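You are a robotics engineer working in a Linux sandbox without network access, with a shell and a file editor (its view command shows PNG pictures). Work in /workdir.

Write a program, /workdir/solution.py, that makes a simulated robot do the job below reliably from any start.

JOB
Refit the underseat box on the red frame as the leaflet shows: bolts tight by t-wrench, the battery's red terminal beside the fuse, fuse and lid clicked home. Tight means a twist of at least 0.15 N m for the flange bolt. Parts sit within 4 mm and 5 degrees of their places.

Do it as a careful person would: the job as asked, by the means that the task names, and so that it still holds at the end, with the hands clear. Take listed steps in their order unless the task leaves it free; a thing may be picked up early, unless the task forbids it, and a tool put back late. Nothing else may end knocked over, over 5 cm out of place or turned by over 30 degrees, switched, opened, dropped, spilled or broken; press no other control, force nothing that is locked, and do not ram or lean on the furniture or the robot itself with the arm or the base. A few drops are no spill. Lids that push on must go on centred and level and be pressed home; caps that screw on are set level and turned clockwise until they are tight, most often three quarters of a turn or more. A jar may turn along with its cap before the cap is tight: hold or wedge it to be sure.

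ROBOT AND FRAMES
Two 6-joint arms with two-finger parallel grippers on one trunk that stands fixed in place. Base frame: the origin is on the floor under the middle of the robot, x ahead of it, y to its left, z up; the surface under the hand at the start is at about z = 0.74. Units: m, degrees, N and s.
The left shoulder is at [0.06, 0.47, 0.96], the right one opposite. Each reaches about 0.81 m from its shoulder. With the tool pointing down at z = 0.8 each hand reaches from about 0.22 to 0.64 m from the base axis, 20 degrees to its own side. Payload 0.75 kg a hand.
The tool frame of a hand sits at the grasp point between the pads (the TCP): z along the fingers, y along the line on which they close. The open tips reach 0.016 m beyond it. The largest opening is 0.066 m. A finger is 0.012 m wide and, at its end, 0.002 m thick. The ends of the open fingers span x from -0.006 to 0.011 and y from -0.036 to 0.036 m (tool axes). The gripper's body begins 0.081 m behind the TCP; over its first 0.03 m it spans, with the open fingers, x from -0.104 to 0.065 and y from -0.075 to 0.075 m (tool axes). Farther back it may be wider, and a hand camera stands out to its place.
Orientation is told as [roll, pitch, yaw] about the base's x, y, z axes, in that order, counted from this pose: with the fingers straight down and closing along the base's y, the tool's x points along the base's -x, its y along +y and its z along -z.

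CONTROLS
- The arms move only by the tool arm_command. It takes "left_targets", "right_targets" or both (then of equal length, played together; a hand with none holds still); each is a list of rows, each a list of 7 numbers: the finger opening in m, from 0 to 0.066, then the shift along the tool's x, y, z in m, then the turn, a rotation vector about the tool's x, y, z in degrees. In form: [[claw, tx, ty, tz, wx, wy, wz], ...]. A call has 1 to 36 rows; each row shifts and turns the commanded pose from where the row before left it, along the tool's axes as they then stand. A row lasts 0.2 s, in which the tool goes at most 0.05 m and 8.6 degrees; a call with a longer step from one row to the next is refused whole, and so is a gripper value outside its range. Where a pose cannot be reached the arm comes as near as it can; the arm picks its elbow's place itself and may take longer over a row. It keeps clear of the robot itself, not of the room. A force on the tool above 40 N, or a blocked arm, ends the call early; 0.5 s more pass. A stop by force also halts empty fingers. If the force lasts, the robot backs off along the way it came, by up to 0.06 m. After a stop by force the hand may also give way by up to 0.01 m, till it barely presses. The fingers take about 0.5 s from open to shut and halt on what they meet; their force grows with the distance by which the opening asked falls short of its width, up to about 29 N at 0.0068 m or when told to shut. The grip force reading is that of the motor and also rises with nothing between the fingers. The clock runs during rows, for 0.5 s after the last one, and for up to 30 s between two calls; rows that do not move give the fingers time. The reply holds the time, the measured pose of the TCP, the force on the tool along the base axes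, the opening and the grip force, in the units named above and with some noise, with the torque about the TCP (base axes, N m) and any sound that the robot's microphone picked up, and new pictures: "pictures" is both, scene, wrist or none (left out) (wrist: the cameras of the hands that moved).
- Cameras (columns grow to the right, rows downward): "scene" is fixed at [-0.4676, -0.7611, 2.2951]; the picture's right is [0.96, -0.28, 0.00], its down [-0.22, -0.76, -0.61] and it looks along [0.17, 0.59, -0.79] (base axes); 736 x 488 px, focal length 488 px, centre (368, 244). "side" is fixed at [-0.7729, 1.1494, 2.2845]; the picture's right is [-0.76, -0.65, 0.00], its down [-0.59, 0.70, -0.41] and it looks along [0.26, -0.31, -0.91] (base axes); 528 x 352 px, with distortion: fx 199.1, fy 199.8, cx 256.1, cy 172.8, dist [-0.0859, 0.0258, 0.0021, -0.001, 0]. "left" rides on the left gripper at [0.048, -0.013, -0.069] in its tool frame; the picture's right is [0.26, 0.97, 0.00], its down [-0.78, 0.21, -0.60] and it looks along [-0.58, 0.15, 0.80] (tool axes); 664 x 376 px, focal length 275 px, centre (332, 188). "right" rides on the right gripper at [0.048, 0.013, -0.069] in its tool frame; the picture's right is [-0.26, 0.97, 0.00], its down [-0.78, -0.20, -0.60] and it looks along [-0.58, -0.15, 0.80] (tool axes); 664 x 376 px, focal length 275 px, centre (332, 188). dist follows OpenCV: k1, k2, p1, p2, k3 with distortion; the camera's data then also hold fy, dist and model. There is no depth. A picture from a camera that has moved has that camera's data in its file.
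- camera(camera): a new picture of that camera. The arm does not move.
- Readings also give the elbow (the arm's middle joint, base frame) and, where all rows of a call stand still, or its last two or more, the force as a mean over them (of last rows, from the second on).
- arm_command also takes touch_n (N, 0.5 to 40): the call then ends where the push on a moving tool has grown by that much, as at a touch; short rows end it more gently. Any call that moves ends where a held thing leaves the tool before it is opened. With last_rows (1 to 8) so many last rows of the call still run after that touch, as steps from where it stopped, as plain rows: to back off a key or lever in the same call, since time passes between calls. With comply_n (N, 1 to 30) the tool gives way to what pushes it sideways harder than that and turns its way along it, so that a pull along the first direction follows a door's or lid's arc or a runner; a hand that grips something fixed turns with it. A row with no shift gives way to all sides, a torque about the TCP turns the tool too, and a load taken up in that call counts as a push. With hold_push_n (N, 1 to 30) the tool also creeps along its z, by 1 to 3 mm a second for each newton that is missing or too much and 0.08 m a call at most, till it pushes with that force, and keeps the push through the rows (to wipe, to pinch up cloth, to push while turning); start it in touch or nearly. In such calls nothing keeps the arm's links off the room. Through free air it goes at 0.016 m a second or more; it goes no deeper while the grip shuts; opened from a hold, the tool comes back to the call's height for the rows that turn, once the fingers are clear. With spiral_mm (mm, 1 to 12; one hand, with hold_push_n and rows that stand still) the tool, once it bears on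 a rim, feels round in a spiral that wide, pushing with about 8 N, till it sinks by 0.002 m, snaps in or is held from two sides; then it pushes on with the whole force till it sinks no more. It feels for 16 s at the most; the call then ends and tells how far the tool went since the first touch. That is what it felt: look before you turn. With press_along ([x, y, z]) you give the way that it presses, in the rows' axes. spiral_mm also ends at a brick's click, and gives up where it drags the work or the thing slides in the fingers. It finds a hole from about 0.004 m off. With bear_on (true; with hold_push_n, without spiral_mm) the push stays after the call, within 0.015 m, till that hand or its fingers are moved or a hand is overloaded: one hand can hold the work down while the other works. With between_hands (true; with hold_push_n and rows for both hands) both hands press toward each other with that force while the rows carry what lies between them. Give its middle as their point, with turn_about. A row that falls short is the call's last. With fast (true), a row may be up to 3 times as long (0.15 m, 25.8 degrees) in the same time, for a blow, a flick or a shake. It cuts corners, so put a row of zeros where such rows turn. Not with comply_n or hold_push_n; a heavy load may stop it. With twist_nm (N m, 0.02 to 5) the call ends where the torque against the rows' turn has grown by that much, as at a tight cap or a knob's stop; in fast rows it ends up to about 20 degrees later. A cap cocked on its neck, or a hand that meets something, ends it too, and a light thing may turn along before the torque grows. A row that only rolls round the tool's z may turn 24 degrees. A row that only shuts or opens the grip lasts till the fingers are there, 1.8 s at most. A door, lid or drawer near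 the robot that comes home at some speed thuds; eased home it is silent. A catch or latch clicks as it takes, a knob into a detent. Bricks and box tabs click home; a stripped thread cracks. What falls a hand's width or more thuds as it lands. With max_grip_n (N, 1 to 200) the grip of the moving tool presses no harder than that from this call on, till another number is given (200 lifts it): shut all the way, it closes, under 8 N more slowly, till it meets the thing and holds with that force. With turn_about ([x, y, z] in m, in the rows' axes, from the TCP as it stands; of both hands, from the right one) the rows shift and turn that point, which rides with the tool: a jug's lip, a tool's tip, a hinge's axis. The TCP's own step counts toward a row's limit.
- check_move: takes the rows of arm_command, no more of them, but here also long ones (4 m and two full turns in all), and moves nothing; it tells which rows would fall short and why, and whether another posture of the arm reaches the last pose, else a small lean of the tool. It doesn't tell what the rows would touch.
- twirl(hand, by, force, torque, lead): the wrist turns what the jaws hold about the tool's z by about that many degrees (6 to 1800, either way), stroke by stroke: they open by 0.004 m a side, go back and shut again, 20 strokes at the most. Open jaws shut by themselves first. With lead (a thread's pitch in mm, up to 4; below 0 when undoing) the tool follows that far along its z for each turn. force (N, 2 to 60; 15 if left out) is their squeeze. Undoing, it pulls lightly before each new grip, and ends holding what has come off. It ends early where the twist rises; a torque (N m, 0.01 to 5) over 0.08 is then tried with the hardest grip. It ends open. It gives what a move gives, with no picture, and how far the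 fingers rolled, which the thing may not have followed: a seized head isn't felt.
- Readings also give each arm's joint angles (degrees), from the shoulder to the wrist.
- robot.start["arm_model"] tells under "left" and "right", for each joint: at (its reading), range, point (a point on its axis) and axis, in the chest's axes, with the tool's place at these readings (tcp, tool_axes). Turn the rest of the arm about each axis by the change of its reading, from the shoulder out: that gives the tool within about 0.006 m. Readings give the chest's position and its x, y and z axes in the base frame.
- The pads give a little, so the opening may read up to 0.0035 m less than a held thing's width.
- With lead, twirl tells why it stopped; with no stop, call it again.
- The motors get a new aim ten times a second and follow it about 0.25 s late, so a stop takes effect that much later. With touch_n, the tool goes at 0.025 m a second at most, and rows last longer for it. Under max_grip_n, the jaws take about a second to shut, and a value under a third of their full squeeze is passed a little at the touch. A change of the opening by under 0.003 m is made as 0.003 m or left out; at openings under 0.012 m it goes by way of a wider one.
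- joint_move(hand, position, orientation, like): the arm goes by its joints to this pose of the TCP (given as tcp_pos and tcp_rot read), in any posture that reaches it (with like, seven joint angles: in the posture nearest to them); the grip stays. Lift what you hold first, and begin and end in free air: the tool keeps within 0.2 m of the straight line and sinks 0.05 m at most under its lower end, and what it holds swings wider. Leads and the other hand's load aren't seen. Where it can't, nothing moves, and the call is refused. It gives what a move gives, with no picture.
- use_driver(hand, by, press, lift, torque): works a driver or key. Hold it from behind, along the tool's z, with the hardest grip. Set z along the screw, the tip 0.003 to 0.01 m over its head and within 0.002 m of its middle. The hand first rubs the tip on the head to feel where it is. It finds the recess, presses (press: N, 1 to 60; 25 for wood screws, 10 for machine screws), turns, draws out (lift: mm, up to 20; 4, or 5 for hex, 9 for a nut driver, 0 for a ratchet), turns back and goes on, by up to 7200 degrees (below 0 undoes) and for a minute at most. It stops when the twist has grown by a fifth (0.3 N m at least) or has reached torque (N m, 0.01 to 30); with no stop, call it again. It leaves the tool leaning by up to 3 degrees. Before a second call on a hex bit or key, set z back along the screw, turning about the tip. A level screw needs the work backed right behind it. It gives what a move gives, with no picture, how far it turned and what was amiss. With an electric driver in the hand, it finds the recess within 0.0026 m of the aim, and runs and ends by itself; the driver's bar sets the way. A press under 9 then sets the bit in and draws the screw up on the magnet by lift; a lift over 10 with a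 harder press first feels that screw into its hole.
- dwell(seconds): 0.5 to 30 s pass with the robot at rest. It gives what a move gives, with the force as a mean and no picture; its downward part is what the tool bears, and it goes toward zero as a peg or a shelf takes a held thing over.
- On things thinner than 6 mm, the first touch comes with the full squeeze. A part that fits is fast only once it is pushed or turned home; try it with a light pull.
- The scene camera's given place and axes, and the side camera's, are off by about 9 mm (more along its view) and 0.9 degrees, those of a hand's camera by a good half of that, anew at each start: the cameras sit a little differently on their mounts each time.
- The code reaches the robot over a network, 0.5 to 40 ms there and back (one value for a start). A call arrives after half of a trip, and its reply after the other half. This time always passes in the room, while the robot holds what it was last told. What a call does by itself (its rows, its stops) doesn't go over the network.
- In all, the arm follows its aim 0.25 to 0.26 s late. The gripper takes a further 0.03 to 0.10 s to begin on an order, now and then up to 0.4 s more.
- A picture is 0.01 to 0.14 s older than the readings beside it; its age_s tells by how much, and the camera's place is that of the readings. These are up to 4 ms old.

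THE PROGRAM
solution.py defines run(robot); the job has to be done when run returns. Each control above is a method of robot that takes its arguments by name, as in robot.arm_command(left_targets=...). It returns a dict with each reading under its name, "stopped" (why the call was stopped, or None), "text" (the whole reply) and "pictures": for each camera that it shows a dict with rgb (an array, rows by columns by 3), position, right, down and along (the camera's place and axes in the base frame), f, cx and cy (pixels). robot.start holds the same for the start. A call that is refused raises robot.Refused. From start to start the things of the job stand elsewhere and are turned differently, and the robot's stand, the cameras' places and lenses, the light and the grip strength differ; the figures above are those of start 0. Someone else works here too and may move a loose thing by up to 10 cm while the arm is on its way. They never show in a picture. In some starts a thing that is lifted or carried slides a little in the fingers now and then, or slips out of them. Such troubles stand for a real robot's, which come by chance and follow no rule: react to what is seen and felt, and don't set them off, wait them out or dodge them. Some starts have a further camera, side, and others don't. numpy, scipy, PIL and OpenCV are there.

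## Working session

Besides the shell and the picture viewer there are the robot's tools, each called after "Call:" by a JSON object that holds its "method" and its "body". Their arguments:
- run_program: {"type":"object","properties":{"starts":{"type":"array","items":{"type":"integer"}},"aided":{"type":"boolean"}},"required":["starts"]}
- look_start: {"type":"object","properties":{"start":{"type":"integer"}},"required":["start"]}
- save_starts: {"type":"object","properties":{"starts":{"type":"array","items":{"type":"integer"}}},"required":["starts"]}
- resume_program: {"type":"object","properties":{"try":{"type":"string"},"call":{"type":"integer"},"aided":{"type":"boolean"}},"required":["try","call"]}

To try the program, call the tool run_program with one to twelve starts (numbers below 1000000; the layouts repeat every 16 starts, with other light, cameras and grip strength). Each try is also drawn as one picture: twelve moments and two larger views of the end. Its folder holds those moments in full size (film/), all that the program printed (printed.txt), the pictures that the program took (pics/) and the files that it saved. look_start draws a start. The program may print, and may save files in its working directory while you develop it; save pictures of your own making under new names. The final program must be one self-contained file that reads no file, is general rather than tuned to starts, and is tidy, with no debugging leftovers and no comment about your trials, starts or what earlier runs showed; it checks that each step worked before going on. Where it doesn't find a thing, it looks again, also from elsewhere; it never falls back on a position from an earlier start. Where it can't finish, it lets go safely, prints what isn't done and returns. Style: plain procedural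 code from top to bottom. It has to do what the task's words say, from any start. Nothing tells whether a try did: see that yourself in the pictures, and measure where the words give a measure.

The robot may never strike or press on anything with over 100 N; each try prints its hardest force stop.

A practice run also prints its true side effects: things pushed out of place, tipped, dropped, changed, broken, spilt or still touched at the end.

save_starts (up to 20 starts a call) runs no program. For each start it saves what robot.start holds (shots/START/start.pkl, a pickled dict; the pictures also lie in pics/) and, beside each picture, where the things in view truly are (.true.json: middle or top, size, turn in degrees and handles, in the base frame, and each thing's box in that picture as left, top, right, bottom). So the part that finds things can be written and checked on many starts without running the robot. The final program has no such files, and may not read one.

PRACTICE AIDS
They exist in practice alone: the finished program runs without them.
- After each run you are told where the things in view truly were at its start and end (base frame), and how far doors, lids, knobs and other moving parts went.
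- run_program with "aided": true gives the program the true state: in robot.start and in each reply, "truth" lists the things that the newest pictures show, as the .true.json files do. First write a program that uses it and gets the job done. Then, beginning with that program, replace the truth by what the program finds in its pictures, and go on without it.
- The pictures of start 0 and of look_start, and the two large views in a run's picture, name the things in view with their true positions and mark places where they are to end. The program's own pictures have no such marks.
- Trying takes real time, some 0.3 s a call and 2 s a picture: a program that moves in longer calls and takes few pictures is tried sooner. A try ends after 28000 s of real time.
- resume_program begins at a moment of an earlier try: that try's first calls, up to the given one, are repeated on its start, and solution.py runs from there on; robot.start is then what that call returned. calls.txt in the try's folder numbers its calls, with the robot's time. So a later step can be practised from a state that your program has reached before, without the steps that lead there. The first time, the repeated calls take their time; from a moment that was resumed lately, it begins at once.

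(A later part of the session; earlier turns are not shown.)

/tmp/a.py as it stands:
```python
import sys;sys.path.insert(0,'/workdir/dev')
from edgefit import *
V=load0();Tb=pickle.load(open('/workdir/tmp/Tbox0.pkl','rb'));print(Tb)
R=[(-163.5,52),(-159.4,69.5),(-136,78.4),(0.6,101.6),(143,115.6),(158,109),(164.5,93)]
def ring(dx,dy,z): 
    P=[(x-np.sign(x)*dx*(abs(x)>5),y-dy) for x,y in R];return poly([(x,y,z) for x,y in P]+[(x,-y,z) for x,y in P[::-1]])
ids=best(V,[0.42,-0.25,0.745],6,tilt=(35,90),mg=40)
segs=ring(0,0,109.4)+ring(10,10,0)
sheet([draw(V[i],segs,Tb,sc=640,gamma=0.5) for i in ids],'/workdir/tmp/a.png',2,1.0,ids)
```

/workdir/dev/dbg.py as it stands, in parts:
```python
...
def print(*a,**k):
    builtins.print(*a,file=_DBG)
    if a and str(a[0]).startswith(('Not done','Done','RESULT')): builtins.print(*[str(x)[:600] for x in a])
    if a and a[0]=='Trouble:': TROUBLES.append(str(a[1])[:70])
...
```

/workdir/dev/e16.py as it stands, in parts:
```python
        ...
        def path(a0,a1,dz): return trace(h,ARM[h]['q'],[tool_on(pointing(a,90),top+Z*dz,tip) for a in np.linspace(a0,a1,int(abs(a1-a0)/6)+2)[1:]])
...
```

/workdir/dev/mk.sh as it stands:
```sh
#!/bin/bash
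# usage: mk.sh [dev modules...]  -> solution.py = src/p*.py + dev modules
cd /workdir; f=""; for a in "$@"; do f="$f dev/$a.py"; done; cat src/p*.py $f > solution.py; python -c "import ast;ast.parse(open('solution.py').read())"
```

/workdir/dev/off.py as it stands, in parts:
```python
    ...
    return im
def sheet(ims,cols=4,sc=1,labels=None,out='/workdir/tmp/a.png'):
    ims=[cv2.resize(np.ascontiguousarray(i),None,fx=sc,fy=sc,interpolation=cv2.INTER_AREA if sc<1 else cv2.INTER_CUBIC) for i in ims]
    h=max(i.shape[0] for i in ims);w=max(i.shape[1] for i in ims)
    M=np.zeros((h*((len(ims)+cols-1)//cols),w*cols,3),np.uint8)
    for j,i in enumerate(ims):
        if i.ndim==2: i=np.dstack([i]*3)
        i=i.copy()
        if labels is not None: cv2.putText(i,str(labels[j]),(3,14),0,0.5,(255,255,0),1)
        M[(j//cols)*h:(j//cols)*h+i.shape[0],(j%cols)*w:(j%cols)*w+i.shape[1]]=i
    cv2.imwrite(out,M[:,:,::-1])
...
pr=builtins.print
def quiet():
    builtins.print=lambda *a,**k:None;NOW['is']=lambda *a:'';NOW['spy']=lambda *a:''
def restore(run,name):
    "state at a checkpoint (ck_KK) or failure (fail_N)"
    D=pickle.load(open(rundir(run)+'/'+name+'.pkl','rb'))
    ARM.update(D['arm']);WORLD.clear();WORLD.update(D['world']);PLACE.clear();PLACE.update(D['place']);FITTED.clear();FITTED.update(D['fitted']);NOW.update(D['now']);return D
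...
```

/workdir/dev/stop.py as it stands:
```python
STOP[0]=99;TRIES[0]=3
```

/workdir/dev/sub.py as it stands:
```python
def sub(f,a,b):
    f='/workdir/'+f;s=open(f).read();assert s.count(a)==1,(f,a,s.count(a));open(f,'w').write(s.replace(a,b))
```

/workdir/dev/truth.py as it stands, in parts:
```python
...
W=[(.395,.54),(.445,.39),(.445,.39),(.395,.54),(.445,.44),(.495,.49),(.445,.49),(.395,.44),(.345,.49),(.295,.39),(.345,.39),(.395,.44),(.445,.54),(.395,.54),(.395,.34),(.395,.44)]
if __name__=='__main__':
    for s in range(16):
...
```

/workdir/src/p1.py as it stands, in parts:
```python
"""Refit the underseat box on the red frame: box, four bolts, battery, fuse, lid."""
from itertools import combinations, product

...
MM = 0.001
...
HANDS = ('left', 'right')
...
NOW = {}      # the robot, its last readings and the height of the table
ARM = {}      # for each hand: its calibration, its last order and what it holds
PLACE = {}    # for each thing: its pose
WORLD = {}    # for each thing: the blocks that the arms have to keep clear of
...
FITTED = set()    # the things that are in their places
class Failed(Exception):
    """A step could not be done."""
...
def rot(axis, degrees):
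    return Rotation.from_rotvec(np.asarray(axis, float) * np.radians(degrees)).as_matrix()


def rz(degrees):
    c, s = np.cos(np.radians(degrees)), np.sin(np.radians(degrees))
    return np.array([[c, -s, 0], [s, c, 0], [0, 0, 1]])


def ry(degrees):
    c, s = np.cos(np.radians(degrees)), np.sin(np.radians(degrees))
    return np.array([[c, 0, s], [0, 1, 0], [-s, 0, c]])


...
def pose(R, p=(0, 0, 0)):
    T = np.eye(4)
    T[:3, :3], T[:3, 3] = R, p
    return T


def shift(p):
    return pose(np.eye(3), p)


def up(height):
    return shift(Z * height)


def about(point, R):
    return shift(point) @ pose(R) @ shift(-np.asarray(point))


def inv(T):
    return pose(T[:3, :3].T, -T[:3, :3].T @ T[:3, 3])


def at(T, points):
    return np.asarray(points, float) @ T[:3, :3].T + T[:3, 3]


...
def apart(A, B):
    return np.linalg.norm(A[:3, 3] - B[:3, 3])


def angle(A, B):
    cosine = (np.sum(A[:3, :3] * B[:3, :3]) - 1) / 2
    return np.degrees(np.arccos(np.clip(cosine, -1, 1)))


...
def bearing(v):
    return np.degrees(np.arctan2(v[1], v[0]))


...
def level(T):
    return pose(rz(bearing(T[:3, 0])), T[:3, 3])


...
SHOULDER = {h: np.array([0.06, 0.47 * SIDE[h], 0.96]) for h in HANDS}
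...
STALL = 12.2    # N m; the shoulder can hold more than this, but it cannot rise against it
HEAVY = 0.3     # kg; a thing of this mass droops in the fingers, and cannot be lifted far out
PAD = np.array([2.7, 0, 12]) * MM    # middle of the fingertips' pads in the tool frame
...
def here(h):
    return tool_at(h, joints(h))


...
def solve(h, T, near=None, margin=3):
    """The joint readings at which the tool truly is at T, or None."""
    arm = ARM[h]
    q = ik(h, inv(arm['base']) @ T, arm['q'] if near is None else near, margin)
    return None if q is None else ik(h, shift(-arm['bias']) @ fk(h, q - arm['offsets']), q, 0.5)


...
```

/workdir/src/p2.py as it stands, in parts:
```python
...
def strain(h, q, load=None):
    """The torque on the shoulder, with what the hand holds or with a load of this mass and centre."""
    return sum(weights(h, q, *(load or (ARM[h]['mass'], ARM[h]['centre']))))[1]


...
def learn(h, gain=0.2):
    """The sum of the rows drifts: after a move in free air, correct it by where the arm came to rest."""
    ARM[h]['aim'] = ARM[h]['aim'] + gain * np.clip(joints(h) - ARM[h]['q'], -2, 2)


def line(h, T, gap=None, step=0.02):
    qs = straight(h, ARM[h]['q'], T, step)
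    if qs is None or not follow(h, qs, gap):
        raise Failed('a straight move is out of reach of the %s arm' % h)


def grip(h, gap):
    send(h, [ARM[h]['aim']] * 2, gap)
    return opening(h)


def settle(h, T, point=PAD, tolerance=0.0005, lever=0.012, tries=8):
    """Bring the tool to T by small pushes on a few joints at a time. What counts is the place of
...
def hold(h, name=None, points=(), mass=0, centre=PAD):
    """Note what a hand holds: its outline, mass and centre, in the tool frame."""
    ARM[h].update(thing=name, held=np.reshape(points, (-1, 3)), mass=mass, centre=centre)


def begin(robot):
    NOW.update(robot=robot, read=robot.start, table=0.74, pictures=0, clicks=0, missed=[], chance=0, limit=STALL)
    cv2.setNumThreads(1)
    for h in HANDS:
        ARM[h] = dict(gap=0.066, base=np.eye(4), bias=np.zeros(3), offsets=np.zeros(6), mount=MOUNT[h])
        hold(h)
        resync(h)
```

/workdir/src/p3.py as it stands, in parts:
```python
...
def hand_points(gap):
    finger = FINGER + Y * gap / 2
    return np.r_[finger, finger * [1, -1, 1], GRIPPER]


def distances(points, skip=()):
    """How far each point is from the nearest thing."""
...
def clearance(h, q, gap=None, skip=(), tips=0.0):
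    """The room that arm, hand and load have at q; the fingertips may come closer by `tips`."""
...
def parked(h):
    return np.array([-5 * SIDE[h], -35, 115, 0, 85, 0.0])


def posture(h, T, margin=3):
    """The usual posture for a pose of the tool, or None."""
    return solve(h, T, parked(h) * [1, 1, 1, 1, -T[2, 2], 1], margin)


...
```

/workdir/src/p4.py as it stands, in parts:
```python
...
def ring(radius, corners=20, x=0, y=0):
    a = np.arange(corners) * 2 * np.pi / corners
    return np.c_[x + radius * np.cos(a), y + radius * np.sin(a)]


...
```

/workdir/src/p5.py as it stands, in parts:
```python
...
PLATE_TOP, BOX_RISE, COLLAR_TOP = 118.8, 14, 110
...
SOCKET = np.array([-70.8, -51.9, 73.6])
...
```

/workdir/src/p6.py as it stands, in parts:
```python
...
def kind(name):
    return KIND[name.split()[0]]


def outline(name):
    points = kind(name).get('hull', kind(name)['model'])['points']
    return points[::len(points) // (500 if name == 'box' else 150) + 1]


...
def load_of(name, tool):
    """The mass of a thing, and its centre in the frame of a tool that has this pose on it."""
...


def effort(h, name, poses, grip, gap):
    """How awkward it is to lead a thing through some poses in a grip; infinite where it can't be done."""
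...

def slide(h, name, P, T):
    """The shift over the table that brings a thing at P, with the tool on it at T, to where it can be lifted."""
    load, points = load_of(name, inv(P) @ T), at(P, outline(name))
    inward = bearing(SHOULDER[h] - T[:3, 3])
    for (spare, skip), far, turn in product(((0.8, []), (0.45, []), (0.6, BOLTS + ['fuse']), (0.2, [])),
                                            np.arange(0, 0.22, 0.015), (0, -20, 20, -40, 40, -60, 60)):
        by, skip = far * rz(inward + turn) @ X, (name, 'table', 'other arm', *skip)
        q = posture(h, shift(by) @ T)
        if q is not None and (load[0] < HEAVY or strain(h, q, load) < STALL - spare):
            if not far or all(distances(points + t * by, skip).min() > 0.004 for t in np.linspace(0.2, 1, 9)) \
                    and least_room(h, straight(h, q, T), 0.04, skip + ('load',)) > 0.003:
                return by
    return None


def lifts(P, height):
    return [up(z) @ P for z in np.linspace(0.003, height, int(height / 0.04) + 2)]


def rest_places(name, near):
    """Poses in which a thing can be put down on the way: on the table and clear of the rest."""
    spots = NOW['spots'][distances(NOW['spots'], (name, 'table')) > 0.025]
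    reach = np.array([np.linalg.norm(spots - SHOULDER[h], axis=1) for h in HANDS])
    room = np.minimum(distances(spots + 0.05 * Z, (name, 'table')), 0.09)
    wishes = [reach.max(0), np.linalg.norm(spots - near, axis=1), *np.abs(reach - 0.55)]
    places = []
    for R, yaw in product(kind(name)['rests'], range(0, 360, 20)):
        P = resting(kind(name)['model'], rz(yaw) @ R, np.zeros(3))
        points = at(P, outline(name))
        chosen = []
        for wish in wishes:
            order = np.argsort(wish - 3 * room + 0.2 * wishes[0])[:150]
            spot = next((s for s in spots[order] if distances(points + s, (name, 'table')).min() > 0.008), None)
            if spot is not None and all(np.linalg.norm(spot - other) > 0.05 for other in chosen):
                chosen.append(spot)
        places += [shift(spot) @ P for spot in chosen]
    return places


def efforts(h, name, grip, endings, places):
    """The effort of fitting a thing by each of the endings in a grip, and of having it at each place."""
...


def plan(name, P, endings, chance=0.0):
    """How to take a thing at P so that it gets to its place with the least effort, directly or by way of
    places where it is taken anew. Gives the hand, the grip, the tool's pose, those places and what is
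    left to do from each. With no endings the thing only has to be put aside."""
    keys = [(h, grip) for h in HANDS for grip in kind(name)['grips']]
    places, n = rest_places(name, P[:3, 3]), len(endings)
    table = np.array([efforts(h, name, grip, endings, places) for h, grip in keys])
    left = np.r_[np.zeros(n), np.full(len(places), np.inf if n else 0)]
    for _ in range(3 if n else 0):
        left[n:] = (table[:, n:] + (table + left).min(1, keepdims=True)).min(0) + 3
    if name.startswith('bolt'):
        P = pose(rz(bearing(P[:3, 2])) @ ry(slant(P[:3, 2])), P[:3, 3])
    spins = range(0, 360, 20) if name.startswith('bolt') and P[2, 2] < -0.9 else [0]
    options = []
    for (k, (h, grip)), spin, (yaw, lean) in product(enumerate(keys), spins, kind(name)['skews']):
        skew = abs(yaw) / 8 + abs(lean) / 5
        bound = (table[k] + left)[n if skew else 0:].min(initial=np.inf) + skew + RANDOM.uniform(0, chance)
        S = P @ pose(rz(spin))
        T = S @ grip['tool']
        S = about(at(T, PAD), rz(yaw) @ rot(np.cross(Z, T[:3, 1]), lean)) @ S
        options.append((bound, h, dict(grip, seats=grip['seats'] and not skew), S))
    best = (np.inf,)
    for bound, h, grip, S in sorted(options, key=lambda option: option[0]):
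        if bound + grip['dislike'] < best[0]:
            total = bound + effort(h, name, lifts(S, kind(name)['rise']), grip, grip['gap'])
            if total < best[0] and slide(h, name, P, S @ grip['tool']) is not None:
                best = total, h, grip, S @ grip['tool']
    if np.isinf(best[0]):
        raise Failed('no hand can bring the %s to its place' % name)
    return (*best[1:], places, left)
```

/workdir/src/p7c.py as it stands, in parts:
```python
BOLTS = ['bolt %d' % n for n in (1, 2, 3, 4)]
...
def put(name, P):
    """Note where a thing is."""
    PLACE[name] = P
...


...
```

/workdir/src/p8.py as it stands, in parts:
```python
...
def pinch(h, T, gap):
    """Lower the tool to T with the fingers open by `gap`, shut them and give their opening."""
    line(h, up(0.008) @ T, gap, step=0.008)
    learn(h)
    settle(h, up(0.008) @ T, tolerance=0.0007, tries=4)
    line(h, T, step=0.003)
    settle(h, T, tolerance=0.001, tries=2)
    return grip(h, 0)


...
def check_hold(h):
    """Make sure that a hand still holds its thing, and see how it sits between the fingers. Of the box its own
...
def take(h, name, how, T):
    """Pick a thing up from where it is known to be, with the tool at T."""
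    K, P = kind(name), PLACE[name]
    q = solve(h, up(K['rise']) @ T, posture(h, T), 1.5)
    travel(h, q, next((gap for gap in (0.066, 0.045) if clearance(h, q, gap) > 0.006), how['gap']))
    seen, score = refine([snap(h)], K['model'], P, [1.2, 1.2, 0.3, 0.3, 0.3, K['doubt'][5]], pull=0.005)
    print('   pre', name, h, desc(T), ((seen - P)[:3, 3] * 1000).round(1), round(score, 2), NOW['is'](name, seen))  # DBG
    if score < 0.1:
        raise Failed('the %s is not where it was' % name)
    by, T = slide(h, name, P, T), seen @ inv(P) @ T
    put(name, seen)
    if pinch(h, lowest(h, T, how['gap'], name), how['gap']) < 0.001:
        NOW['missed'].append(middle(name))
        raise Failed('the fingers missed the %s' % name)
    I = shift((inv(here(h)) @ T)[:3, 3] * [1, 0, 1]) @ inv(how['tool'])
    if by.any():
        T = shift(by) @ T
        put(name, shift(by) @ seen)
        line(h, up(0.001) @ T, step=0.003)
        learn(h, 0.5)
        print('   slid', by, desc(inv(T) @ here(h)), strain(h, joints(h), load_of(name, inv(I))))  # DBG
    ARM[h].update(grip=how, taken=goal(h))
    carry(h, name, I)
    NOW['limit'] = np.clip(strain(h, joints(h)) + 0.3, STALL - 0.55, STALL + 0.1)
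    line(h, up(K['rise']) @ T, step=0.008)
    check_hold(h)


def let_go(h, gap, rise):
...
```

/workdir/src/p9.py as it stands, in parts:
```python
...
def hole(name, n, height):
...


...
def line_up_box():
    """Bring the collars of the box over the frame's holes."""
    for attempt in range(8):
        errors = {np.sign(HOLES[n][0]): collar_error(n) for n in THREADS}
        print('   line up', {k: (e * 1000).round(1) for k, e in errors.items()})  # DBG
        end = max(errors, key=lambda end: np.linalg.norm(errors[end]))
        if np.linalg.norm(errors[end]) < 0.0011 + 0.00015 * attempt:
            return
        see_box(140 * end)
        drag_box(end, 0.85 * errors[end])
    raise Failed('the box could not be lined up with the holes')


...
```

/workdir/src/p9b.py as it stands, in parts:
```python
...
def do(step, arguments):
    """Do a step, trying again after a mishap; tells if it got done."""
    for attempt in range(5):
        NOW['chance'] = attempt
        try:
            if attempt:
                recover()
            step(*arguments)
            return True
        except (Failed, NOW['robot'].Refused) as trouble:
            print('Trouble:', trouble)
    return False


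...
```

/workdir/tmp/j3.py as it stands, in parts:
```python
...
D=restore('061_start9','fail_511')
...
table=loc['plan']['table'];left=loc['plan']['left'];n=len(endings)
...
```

```bash
cd /workdir; export OMP_NUM_THREADS=1; cat > tmp/ed.py <<'E'
exec(open('/workdir/dev/sub.py').read())
s=open('/workdir/src/p6.py').read()
a=s.index('def slide(');b=s.index('def lifts(')
sub('src/p6.py',s[a:b],'''def slide(h, name, P, T):
    """The shifts over the table, one after the other, that bring a thing at P with the tool on it at T to
    where it can be lifted, or None. Small things are pushed aside only if need be."""
    load, points = load_of(name, inv(P) @ T), at(P, outline(name))
    if load[0] < HEAVY:
        return []
    for spare, small in ((0.8, []), (0.45, []), (0.6, BOLTS + ['fuse']), (0.2, [])):
        skip, seen = (name, 'table', 'other arm', 'load', *small), {(0, 0)}
        ways = [(strain(h, posture(h, T, 1.5), load), distances(points, skip).min(), [(0, 0)])]
        while ways and len(seen) < 250:
            torque, room, way = heappop(ways)
            if torque < STALL - spare:
                return [np.r_[cell, 0] * 0.01 for cell in way[1:]]
            for cell in set(product(*[(c - 1, c, c + 1) for c in way[-1]])) - seen:
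                seen.add(cell)
                by = np.r_[cell, 0] * 0.01
                q, left = posture(h, shift(by) @ T), distances(points + by, skip).min()
                if q is not None and left > min(0.004, room + 0.001) and clearance(h, q, 0.04, skip) > 0.003:
                    heappush(ways, (strain(h, q, load), left, way + [cell]))
    return None


''')
sub('src/p1.py','from itertools','from heapq import heappop, heappush\nfrom itertools')
sub('src/p8.py',"    by, T = slide(h, name, P, T), seen @ inv(P) @ T\n","    shifts, T = slide(h, name, P, T), seen @ inv(P) @ T\n")
sub('src/p8.py','''    if by.any():
        T = shift(by) @ T
        put(name, shift(by) @ seen)
        line(h, up(0.001) @ T, step=0.003)
        learn(h, 0.5)
        print('   slid', by, desc''','''    for by in shifts:
        line(h, shift(by + 0.001 * Z) @ T, step=0.003)
        put(name, shift(by) @ seen)
    if shifts:
        T = shift(shifts[-1]) @ T
        learn(h, 0.5)
        print('   slid', by, desc''')
sub('src/p8.py','''    K, P = kind(name), PLACE[name]
    q = solve(h, up(K['rise'])''','''    K, P = kind(name), PLACE[name]
    NOW['tried'].append(T)
    q = solve(h, up(K['rise'])''')
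sub('src/p8.py','''    line(h, up(K['rise']) @ T, step=0.008)
    check_hold(h)
''','''    line(h, up(K['rise']) @ T, step=0.008)
    check_hold(h)
    NOW['tried'].pop()
''')
sub('src/p8.py','''    settle(h, up(0.008) @ T, tolerance=0.0007, tries=4)
''','''    settle(h, up(0.008) @ T, tolerance=0.0007, tries=4)
    if here(h)[2, 3] > T[2, 3] + 0.011:
        raise Failed('the fingers have landed on something')
''')
sub('src/p2.py',"missed=[], chance=0,","missed=[], tried=[],\n               chance=0,")
sub('src/p6.py','''def plan(name, P''','''def hazard(name, T, gap):
    """The risk in taking a thing with the tool at T: that the fingers land on something beside it if they are
    a little off, or that it goes wrong as it did before."""
    points = at(up(0.003) @ T, hand_points(gap))
    room = min(distances(points + [*offset, 0], (name, 'table')).min() for offset in ring(3, 8) * MM)
    return (min(room, 0) / 0.0007) ** 2 + 5 * sum(apart(T, U) < 0.005 and angle(T, U) < 10 for U in NOW['tried'])


def plan(name, P''')
sub('src/p6.py','''            total = bound + effort(h, name, lifts(S, kind(name)['rise']), grip, grip['gap'])
            if total < best[0] and slide(h, name, P, S @ grip['tool']) is not None:
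                best = total, h, grip, S @ grip['tool']
''','''            T, total = S @ grip['tool'], bound + effort(h, name, lifts(S, kind(name)['rise']), grip, grip['gap'])
            total += total < best[0] and hazard(name, T, grip['gap'])
            if total < best[0] and slide(h, name, P, T) is not None:
                best = total, h, grip, T
''')
sub('src/p6.py','''    """Poses in which a thing can be put down on the way: on the table and clear of the rest."""''',
'''    """Poses in which a thing can be put down on the way: on the table and clear of the rest. A bolt can also
    stand on its head on a flange of the fitted box, for where the hands share no other place."""''')
sub('src/p6.py','''        places += [shift(spot) @ P for spot in chosen]
''','''        places += [shift(spot) @ P for spot in chosen]
        if name in BOLTS and 'box' in FITTED:
            places += [pose(rz(yaw) @ ry(180), at(PLACE['box'], np.array([x, y, COLLAR_TOP + 9]) * MM))
                       for x, y in ((-181, 0), (181, -25))]
''')
sub('src/p6.py','''        left[n:] = (table[:, n:] + (table + left).min(1, keepdims=True)).min(0) + 3
''','''        left[n:] = (table[:, n:] + (table + left).min(1, keepdims=True)).min(0) + 3 + 4 * raised
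''')
sub('src/p6.py','''    left = np.r_[np.zeros(n), np.full''','''    raised = np.array([place[2, 3] > NOW['table'] + 0.05 for place in places])
    left = np.r_[np.zeros(n), np.full''')
sub('src/p9b.py','''    for attempt in range(5):
        NOW['chance'] = attempt''','''    for attempt in range(8):
        NOW['chance'] = min(attempt, 4)''')
E
python tmp/ed.py; ls -d runs/*/ck_01.pkl | sed 's/.*runs.//; s/.ck.*//' | tr '\n' ' '
```

```text
040_start0 040_start7 041_start0 042_start0 052_start1 052_start2 052_start3 052_start4 052_start5 052_start6 052_start7 052_start8 053_start7 054_start4 055_start1 056_start1 057_start7 058_start2 059_start1 059_start13 059_start2 059_start4 059_start5 059_start7 059_start8 059_start9 060_start1 060_start10 060_start11 060_start13 060_start2 060_start4 060_start5 060_start6 061_start11 061_start12 061_start14 061_start15 061_start3 061_start7 061_start8 061_start9 
```

```bash
cd /workdir/dev; export OMP_NUM_THREADS=1; cat > ../tmp/j5.py <<'E'
import sys;sys.path.insert(0,'/workdir/dev')
from off import *
import off
quiet()
RUNS={0:'042_start0',1:'060_start1',2:'060_start2',3:'061_start3',4:'060_start4',5:'060_start5',6:'060_start6',7:'061_start7',8:'061_start8',9:'061_start9',10:'060_start10',11:'061_start11',12:'061_start12',13:'060_start13',14:'061_start14',15:'061_start15'}
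def endings_for(name):
    B=PLACE['box']
    if name in BOLTS:
        seat=shift(hole('box',BOLTS.index(name),COLLAR_TOP)+0.0048*Z)
        stages = (0, 0), (0, 20), (0, 40), (0.03, 40), (0.03, 20), (0.03, 0)
        return [[up(z) @ seat @ pose(rz(yaw - turn)) for z, turn in stages] for yaw in range(0, 360, 15)],seat
    if name=='battery':
        seat=B @ shift(np.array([-111.9, 0, 4.4]) * MM);return [lifts(up(0.015) @ seat, 0.1)],seat
    if name=='fuse':
        e=[lifts(B @ pose(rz(yaw), (SOCKET - 14 * Z) * MM), 0.06) for yaw in (0, 180)];return e,up(-0.003)@e[0][0]
    if name=='lid':
        seat=B @ shift(np.array([-107, 0, 99.5]) * MM);return [lifts(seat, 0.04)],seat
    if name=='box':
        seat = level(PLACE['frame']) @ up(BOX_RISE * MM);return [lifts(up(0.02) @ seat, 0.125)],seat
def setup(k):
    restore(RUNS[k],'ck_01');NOW.setdefault('tried',[]);NOW.setdefault('missed',[]);NOW['limit']=STALL
    for h in HANDS: ARM[h]['q']=parked(h);hold(h)
    for n,P in list(PLACE.items()): put(n,P)
def chain_of(name,endings,P):
    out=[]
    for leg in range(6):
        h,how,T,places,left=plan(name,P,endings)
        hz=hazard(name,T,how['gap']);sl=slide(h,name,P,T)
        c=efforts(h,name,how,endings,places);k=(c+left).argmin()
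        out.append('%s%s%s c%.1f'%(h[0],' hz%.1f'%hz if hz>0.5 else '',' slide%d'%len(sl) if sl else '',c[k]))
        if k<len(endings): return out
        P=places[k-len(endings)];put(name,P);out.append('(%d,%d,%d)'%tuple(P[:3,3]*1000))
    return out+['LOOP']
if __name__=='__main__':
  for k in map(int,sys.argv[1:]):
    setup(k);pr('layout',k,'frame',(PLACE['frame'][:2,3]*1000).round())
    for name in ['box']+BOLTS+['battery','fuse','lid']:
        e,seat=endings_for(name);t=time.time()
        try: r=' '.join(chain_of(name,e,PLACE[name]))
        except Failed as x: r='FAILED'
        pr('  ',name,r,'%.0fs'%(time.time()-t),flush=True)
        put(name,seat);FITTED.add(name)
E
(python ../tmp/j5.py 9 8 14 0 1 2 3 4 > ../tmp/o1.txt 2>&1 &) ; timeout 570 python ../tmp/j5.py 5 6 7 10 11 12 13 15 > ../tmp/o2.txt 2>&1; sleep 5; cat ../tmp/o1.txt ../tmp/o2.txt
```

```text
layout 9 frame [ 393. -100.]
   box r slide1 c0.0 6s
   bolt 1 l c2.2 (546,416,747) l c1.4 22s
   bolt 2 l c3.8 (546,416,747) l c1.4 19s
   bolt 3 l c0.7 (546,416,747) l c1.4 (392,80,873) r c0.7 (565,-403,747) r c1.4 39s
   bolt 4 l c1.4 (392,80,873) r c0.7 (565,-403,747) r c1.4 29s
   battery l slide2 c0.2 4s
   fuse l c0.4 (516,431,740) l c0.0 14s
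   lid l c0.0 4s
layout 8 frame [446.   0.]
   box r c0.0 9s
   bolt 1 l c0.7 (252,339,747) l c1.5 15s
   bolt 2 l c1.4 7s
   bolt 3 l c2.8 (252,-4,747) r c0.7 (535,-303,747) r c1.4 20s
   bolt 4 l c2.2 (252,383,747) l c2.8 (252,-4,747) r c0.7 (535,-303,747) r c1.4 28s
   battery l c0.0 4s
   fuse l c0.7 (477,294,746) l c0.4 (460,294,740) l c0.0 19s
   lid l c0.0 5s
layout 14 frame [ 497. -150.]
   box r c0.0 4s
   bolt 1 l c0.8 (283,-12,747) r c1.5 12s
   bolt 2 l c1.4 6s
   bolt 3 l c2.2 (283,-12,747) r c1.4 10s
   bolt 4 l c0.7 (283,-12,747) r c1.4 12s
   battery l slide10 c0.4 (283,-12,740) r c1.0 5s
   fuse r c0.4 (283,2,740) r c0.0 11s
   lid l c0.0 (283,2,740) r c0.0 10s
layout 0 frame [496.  50.]
   box r slide1 c1.1 11s
   bolt 1 l c0.8 (282,-3,747) l c1.4 17s
   bolt 2 l c1.4 7s
   bolt 3 l c1.0 (282,-3,747) r c1.5 15s
   bolt 4 l c2.6 (282,-3,747) r c1.5 14s
   battery l c0.0 4s
   fuse l c0.9 (280,187,746) l c0.4 (283,189,740) l c0.0 19s
   lid l c0.0 6s
layout 1 frame [ 544. -100.]
   box r c0.1 8s
   bolt 1 l c2.2 (325,0,747) l c1.4 13s
   bolt 2 l c0.7 (326,238,747) l c3.5 17s
   bolt 3 l c0.7 (326,1,747) r c1.4 15s
   bolt 4 l c0.7 (325,149,747) r c1.4 16s
   battery l slide4 c0.5 (326,1,740) l slide2 c5.4 6s
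   fuse FAILED 6s
   lid l c0.0 (332,-8,740) l c1.9 7s
layout 2 frame [ 546. -100.]
   box r slide1 c0.0 (563,-467,740) r slide1 c0.0 17s
   bolt 1 l c0.7 (328,273,747) l c1.4 17s
   bolt 2 l c0.7 (329,7,747) l c5.2 10s
   bolt 3 l c0.7 (329,7,747) r c1.4 15s
   bolt 4 l c2.2 (329,7,747) r c1.4 14s
layout 5 frame [595.   2.]
   box r c2.7 10s
   bolt 1 l c1.4 9s
   bolt 2 l c0.7 (376,253,747) l c2.0 17s
   bolt 3 l c2.4 (377,-75,747) r c1.4 15s
   bolt 4 l c1.7 (377,-75,747) r c4.0 13s
   battery l slide8 c1.8 3s
   fuse l c0.7 (367,119,746) l c0.4 (376,0,740) l c0.3 23s
   lid l c0.4 4s
layout 6 frame [547.   0.]
   box r slide2 c1.5 9s
   bolt 1 l c0.7 (333,260,747) l c1.4 14s
   bolt 2 l c0.7 (332,-6,747) l c1.4 10s
   bolt 3 l c0.7 (332,-6,747) r c1.4 10s
   bolt 4 l c2.0 (332,-5,747) r c1.6 9s
   battery l slide3 c0.1 (332,-6,740) l c0.3 4s
   fuse l c0.7 (328,-22,746) l c0.4 (332,-6,740) l c0.0 10s
   lid l c0.0 (562,368,740) l c0.1 7s
layout 7 frame [495. -51.]
   box r slide4 c0.1 5s
   bolt 1 l c1.4 6s
   bolt 2 l c1.4 6s
   bolt 3 l c0.9 (280,3,747) r c1.4 12s
   bolt 4 l c0.7 (280,3,747) r c1.4 11s
   battery l slide2 c0.5 3s
   fuse l c1.4 (280,3,740) l c0.0 8s
   lid l c0.0 (507,252,740) l c0.1 8s
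layout 10 frame [ 447. -100.]
   box r c0.0 7s
   bolt 1 l c2.5 (256,228,747) l c0.7 (242,6,747) r c0.7 (565,-406,747) r c2.9 33s
   bolt 2 l c1.4 (417,155,747) l c1.6 15s
   bolt 3 l c2.7 (242,6,747) r c0.7 (565,-407,747) r c1.4 26s
   bolt 4 l c0.7 (242,6,747) r c0.7 (565,-407,747) r c1.4 28s
   battery l slide2 c0.0 (476,199,740) l c0.6 9s
   fuse l c0.4 (461,214,740) l c0.1 17s
   lid l c0.0 (453,196,740) l c0.2 7s
layout 11 frame [493. -50.]
   box r c0.0 14s
   bolt 1 l c0.4 9s
   bolt 2 l hz1.5 c1.4 7s
   bolt 3 l c0.7 (279,-7,747) r hz0.9 c1.4 16s
   bolt 4 l c2.2 (279,-7,747) r hz0.9 c1.4 14s
   battery l slide3 c0.2 (279,-7,740) l slide3 c0.5 6s
   fuse l c0.7 (276,-24,746) l c0.4 (279,-7,740) l c0.0 14s
   lid l c0.1 4s
layout 12 frame [545.  49.]
   box r slide2 c2.9 9s
   bolt 1 l c1.4 8s
   bolt 2 l c2.2 (328,390,747) l c1.4 16s
   bolt 3 l c0.7 (327,2,747) r c1.4 13s
   bolt 4 l hz4.4 c2.4 (327,2,747) r c1.9 14s
   battery l c0.1 4s
   fuse l c0.6 (327,2,740) l c0.0 8s
   lid l c0.0 5s
layout 13 frame [494.  50.]
   box r c1.1 14s
   bolt 1 l c2.2 (487,378,747) l c1.4 19s
```

```bash
cd /workdir/dev; export OMP_NUM_THREADS=1; timeout 400 python ../tmp/j5.py 13 15 > ../tmp/o2.txt 2>&1; tail -22 ../tmp/o1.txt; cat ../tmp/o2.txt; grep -n "fuse" ../runs/060_start1/debug.txt | head -20; grep -h "truly, at the start" ../runs/060_start1/printed.txt | head -2
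```

```text
   bolt 2 l c0.7 (329,7,747) l c5.2 10s
   bolt 3 l c0.7 (329,7,747) r c1.4 15s
   bolt 4 l c2.2 (329,7,747) r c1.4 14s
   battery l slide10 c0.0 (329,7,740) l c5.1 5s
   fuse l c0.4 (328,126,740) r c1.0 13s
   lid l c0.0 (334,86,740) l c1.0 7s
layout 3 frame [495.  50.]
   box r c1.2 7s
   bolt 1 l c0.7 (285,459,747) l c1.4 15s
   bolt 2 l c0.7 (446,337,747) l c1.4 15s
   bolt 3 l c1.3 (286,-6,747) r c1.4 13s
   bolt 4 l c1.6 (286,-6,747) r c1.7 12s
   battery l slide3 c0.0 4s
   fuse l c2.8 (285,-6,740) l c0.0 8s
   lid l c0.0 5s
layout 4 frame [545. -51.]
   box r slide4 c0.2 9s
   bolt 1 l c1.4 9s
   bolt 2 l c1.6 9s
   bolt 3 l c0.7 (329,29,747) r c1.4 17s
   bolt 4 l c0.7 (329,178,747) r c1.6 20s
   battery l slide8 c2.7 5s
layout 13 frame [494.  50.]
   box r c1.1 13s
   bolt 1 l c2.2 (487,378,747) l c1.4 19s
   bolt 2 l c0.7 (281,380,747) l c1.4 14s
   bolt 3 l c0.9 (280,439,747) l c7.0 15s
   bolt 4 l c3.8 (281,202,747) r c1.5 15s
   battery l slide2 c0.0 4s
   fuse FAILED 5s
   lid l c0.0 5s
layout 15 frame [496. -50.]
   box r c0.0 4s
   bolt 1 l c1.1 (280,0,747) l c1.4 12s
   bolt 2 l c0.7 (279,297,747) l c1.4 14s
   bolt 3 l c0.7 (280,0,747) r c1.4 15s
   bolt 4 l c0.7 (280,0,747) r c1.4 13s
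   battery l slide2 c0.1 (280,0,740) l slide1 c0.5 6s
   fuse l c0.7 (277,-16,746) l c0.4 (280,0,740) l c0.0 14s
   lid l c0.1 4s
8:   speck fuse [474. 201. 751.] [469.7 217.8 753.9] tilt 96.8 az -69.4 yaw 119.8 0.28 | TRUE off [ 3.6  0.  -1.1] yaw 7 tilt 96
9:   speck fuse [ 483. -480.  758.] [ 479.7 -469.3  776.5] tilt 172.7 az 168.4 yaw 175.0 0.34 | none
10:   speck fuse [ 434. -515.  757.] [ 429.9 -507.2  757.7] tilt 102.2 az -3.2 yaw 178.3 0.27 | none
11:   speck fuse [ 449. -533.  757.] [ 424.1 -529.4  752.6] tilt 85.9 az -2.5 yaw 88.1 0.31 | none
12:   speck fuse [ 291. -599.  751.] [ 301.6 -597.3  773.6] tilt 179.2 az 20.6 yaw -179.6 0.22 | none
13:   speck fuse [ 291. -552.  751.] [ 301.8 -571.5  749.7] tilt 90.2 az 88.9 yaw 178.9 0.2 | none
14:   speck fuse [ 293. -606.  758.] [ 301.5 -596.8  773.7] tilt 178.9 az -47.1 yaw 179.5 0.21 | none
15:   speck fuse [ 291. -610.  751.] [ 301.8 -639.6  749.5] tilt 88.5 az 89.4 yaw 179.4 0.26 | none
16:   speck fuse [ 293. -559.  758.] [ 301.9 -571.4  749.6] tilt 90.3 az 89.1 yaw 179.1 0.2 | none
17:   speck fuse [ 483. -430.  757.] [ 490.4 -408.5  752.9] tilt 88.9 az -94.4 yaw -4.6 0.34 | none
18:   speck fuse [ 369. -558.  757.] [ 378.3 -582.   750. ] tilt 87.9 az 87.9 yaw 178.0 0.22 | none
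29:Trouble: the fuse or a bolt was not found
36:   speck fuse [570. 298. 751.] [569.2 282.  749.7] tilt 87.0 az 86.0 yaw 82.6 0.36 | none
37:   speck fuse [ 436. -508.  758.] [ 438.7 -514.6  743.9] tilt 0.5 az -33.4 yaw 82.8 0.31 | none
38:   speck fuse [ 415. -499.  757.] [ 416.6 -501.6  778.1] tilt 171.7 az 161.9 yaw 174.8 0.41 | none
39:   speck fuse [ 435. -520.  758.] [ 432.6 -514.   743.6] tilt 0.9 az -40.9 yaw 83.3 0.33 | none
40:   speck fuse [442. 285. 751.] [414. 274. 755.] tilt 86.9 az -0.1 yaw -0.4 0 | none
41:   speck fuse [441. 287. 758.] [413. 276. 755.] tilt 87.0 az 0.0 yaw 0.5 0 | none
42:   speck fuse [569. 277. 751.] [594.2 269.8 757.6] tilt 100.9 az 177.9 yaw -17.3 0.26 | none
43:   speck fuse [427. 284. 751.] [399. 273. 768.] tilt 87.1 az 0.0 yaw -0.7 0.0 | none
```

```bash
cd /workdir; export OMP_NUM_THREADS=1; cat > tmp/j6.py <<'E'
import pickle,glob,numpy as np
np.set_printoptions(precision=3,suppress=True)
for d in sorted(glob.glob('/workdir/runs/0[456]*/log.pkl')):
    try: D=pickle.load(open(d,'rb'))
    except Exception as e: continue
    last={}
    for v in D['pics']:
        for t in v.get('truth') or []:
            n=t['name']
            if n in('underseat box','slim battery','battery lid','fuse block','short t-wrench'):
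                c=np.array(t['centre'])
                if n in last and 0.012<np.linalg.norm(c-last[n][0]) and abs(c[2]-last[n][0][2])<0.004 and last[n][2]==0:
                    print(d.split('/')[3],n,'call',v['call'],last[n][0],last[n][1],'->',c,t['yaw'])
                moved=last[n][2] or np.linalg.norm(c-last[n][0])>0.004 if n in last else 0
                last[n]=(c,t['yaw'],moved)
E
python tmp/j6.py
```

```text
050_start0 fuse block call 110 [0.307 0.223 0.748] -166.0 -> [0.283 0.205 0.748] -100.0
051_start0 fuse block call 106 [0.307 0.223 0.748] -166.0 -> [0.284 0.202 0.748] -100.0
052_start3 fuse block call 1453 [0.497 0.318 0.748] 175.0 -> [0.494 0.332 0.748] -141.0
054_start4 underseat box call 28 [ 0.699 -0.452  0.795] -178.0 -> [ 0.612 -0.479  0.795] 141.0
059_start2 slim battery call 244 [0.647 0.164 0.787] -49.0 -> [ 0.328 -0.013  0.787] 143.0
059_start8 fuse block call 309 [0.419 0.27  0.748] 106.0 -> [0.442 0.275 0.748] -160.0
060_start2 slim battery call 1259 [0.647 0.164 0.787] -49.0 -> [0.33  0.001 0.787] 142.0
060_start4 fuse block call 1396 [ 0.352 -0.098  0.748] -123.0 -> [0.328 0.001 0.748] -100.0
061_start11 fuse block call 1424 [0.307 0.36  0.748] -142.0 -> [ 0.281 -0.007  0.748] -100.0
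061_start15 fuse block call 1375 [0.285 0.104 0.748] 148.0 -> [ 0.28  -0.002  0.748] -99.0
```

```bash
cd /workdir/dev; export OMP_NUM_THREADS=1; cat > ../tmp/j7.py <<'E'
import sys;sys.path.insert(0,'/workdir/dev');sys.path.insert(0,'/workdir/tmp')
from j5 import *
def pickable(name,P):
    n=0
    for (yaw,lean) in kind(name)['skews']:
      for h in HANDS:
        for grip in kind(name)['grips']:
            T=P@grip['tool'];S=about(at(T, PAD), rz(yaw) @ rot(np.cross(Z, T[:3, 1]), lean)) @ P
            if np.isfinite(effort(h,name,lifts(S,kind(name)['rise']),grip,grip['gap'])):
                n+=1
                if slide(h,name,P,S@grip['tool']) is not None: return 'ok'
    return 'noslide' if n else 'noreach'
rng=np.random.default_rng(1);name=sys.argv[1];res=[]
for k in range(16):
    setup(k)
    if name!='box':
        for n in ['box']+BOLTS: put(n,endings_for(n)[1]);FITTED.add(n)
    if name=='lid': WORLD.pop('battery');WORLD.pop('fuse')
    P0=PLACE[name];lo,hi=NOW['spots'].min(0),NOW['spots'].max(0)
    for i in range(12):
        for _ in range(200):
            r=rng.uniform(0.03,0.1);a=rng.uniform(0,360);P=shift(r*rz(a)@X)@P0@pose(rz(rng.uniform(-50,50)))
            pts=at(P,outline(name))
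            if distances(pts,(name,'table')).min()>0.003 and np.all(P[:2,3]>lo[:2]+0.03) and np.all(P[:2,3]<hi[:2]-0.03): break
        put(name,P);s=pickable(name,P);d=min(np.linalg.norm((P[:3,3]-SHOULDER[h])[:2]) for h in HANDS);res.append((s,d))
        if s!='ok': pr(k,s,(P[:2,3]*1000).round(),round(bearing(P[:3,0])),'dist %.2f'%d,flush=True)
    pr('layout',k,'dist %.2f'%min(np.linalg.norm((P0[:3,3]-SHOULDER[h])[:2]) for h in HANDS),flush=True)
pr(sum(s=='ok' for s,_ in res),len(res))
E
(python ../tmp/j7.py battery > ../tmp/o1.txt 2>&1 &) ; python ../tmp/j7.py lid > ../tmp/o2.txt 2>&1;python ../tmp/j7.py box > ../tmp/o3.txt 2>&1; sleep 20; cat ../tmp/o1.txt ../tmp/o2.txt ../tmp/o3.txt
```

```text
layout 0 dist 0.50
layout 1 dist 0.65
2 noreach [660. 194.] -32 dist 0.66
2 noreach [685. 223.] -4 dist 0.67
layout 2 dist 0.66
layout 3 dist 0.59
4 noreach [704. 219.] -39 dist 0.69
layout 4 dist 0.65
layout 5 dist 0.69
layout 6 dist 0.62
layout 7 dist 0.60
layout 8 dist 0.51
layout 9 dist 0.57
layout 10 dist 0.55
layout 11 dist 0.63
12 noreach [547. 284.] -90 dist 0.52
layout 12 dist 0.51
layout 13 dist 0.56
14 noreach [662.  77.] 0 dist 0.72
14 noreach [653. 144.] -17 dist 0.68
14 noreach [669.  70.] -7 dist 0.73
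14 noreach [682. 130.] -4 dist 0.71
14 noreach [673. 105.] 0 dist 0.71
layout 14 dist 0.69
layout 15 dist 0.59
183 192
layout 0 dist 0.54
layout 1 dist 0.55
layout 2 dist 0.54
layout 3 dist 0.52
layout 4 dist 0.59
layout 5 dist 0.60
layout 6 dist 0.57
layout 7 dist 0.57
layout 8 dist 0.49
layout 9 dist 0.42
layout 10 dist 0.52
layout 11 dist 0.54
layout 12 dist 0.53
layout 13 dist 0.54
layout 14 dist 0.58
layout 15 dist 0.56
192 192
layout 0 dist 0.51
layout 1 dist 0.50
layout 2 dist 0.57
layout 3 dist 0.50
layout 4 dist 0.64
layout 5 dist 0.46
layout 6 dist 0.44
layout 7 dist 0.55
layout 8 dist 0.45
layout 9 dist 0.52
layout 10 dist 0.46
layout 11 dist 0.37
layout 12 dist 0.55
layout 13 dist 0.43
layout 14 dist 0.47
layout 15 dist 0.47
192 192
```

```bash
cd /workdir; cat > dev/chk.py <<'E'
import symtable,builtins
src=open('/workdir/solution.py').read()
t=symtable.symtable(src,'s','exec')
glob={s.get_name() for s in t.get_symbols() if s.is_assigned() or s.is_imported() or s.is_namespace()}
def walk(tt):
    for s in tt.get_symbols():
        if s.is_global() and s.is_referenced() and s.get_name() not in glob and not hasattr(builtins,s.get_name()): print('undefined',s.get_name(),'in',tt.get_name())
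    for c in tt.get_children(): walk(c)
walk(t)
E
echo 'python dev/chk.py' >> dev/mk.sh; echo "STOP[0]=99;TRIES[0]=5" > dev/stop.py; dev/mk.sh dbg stop
```

```text
(no output)
```

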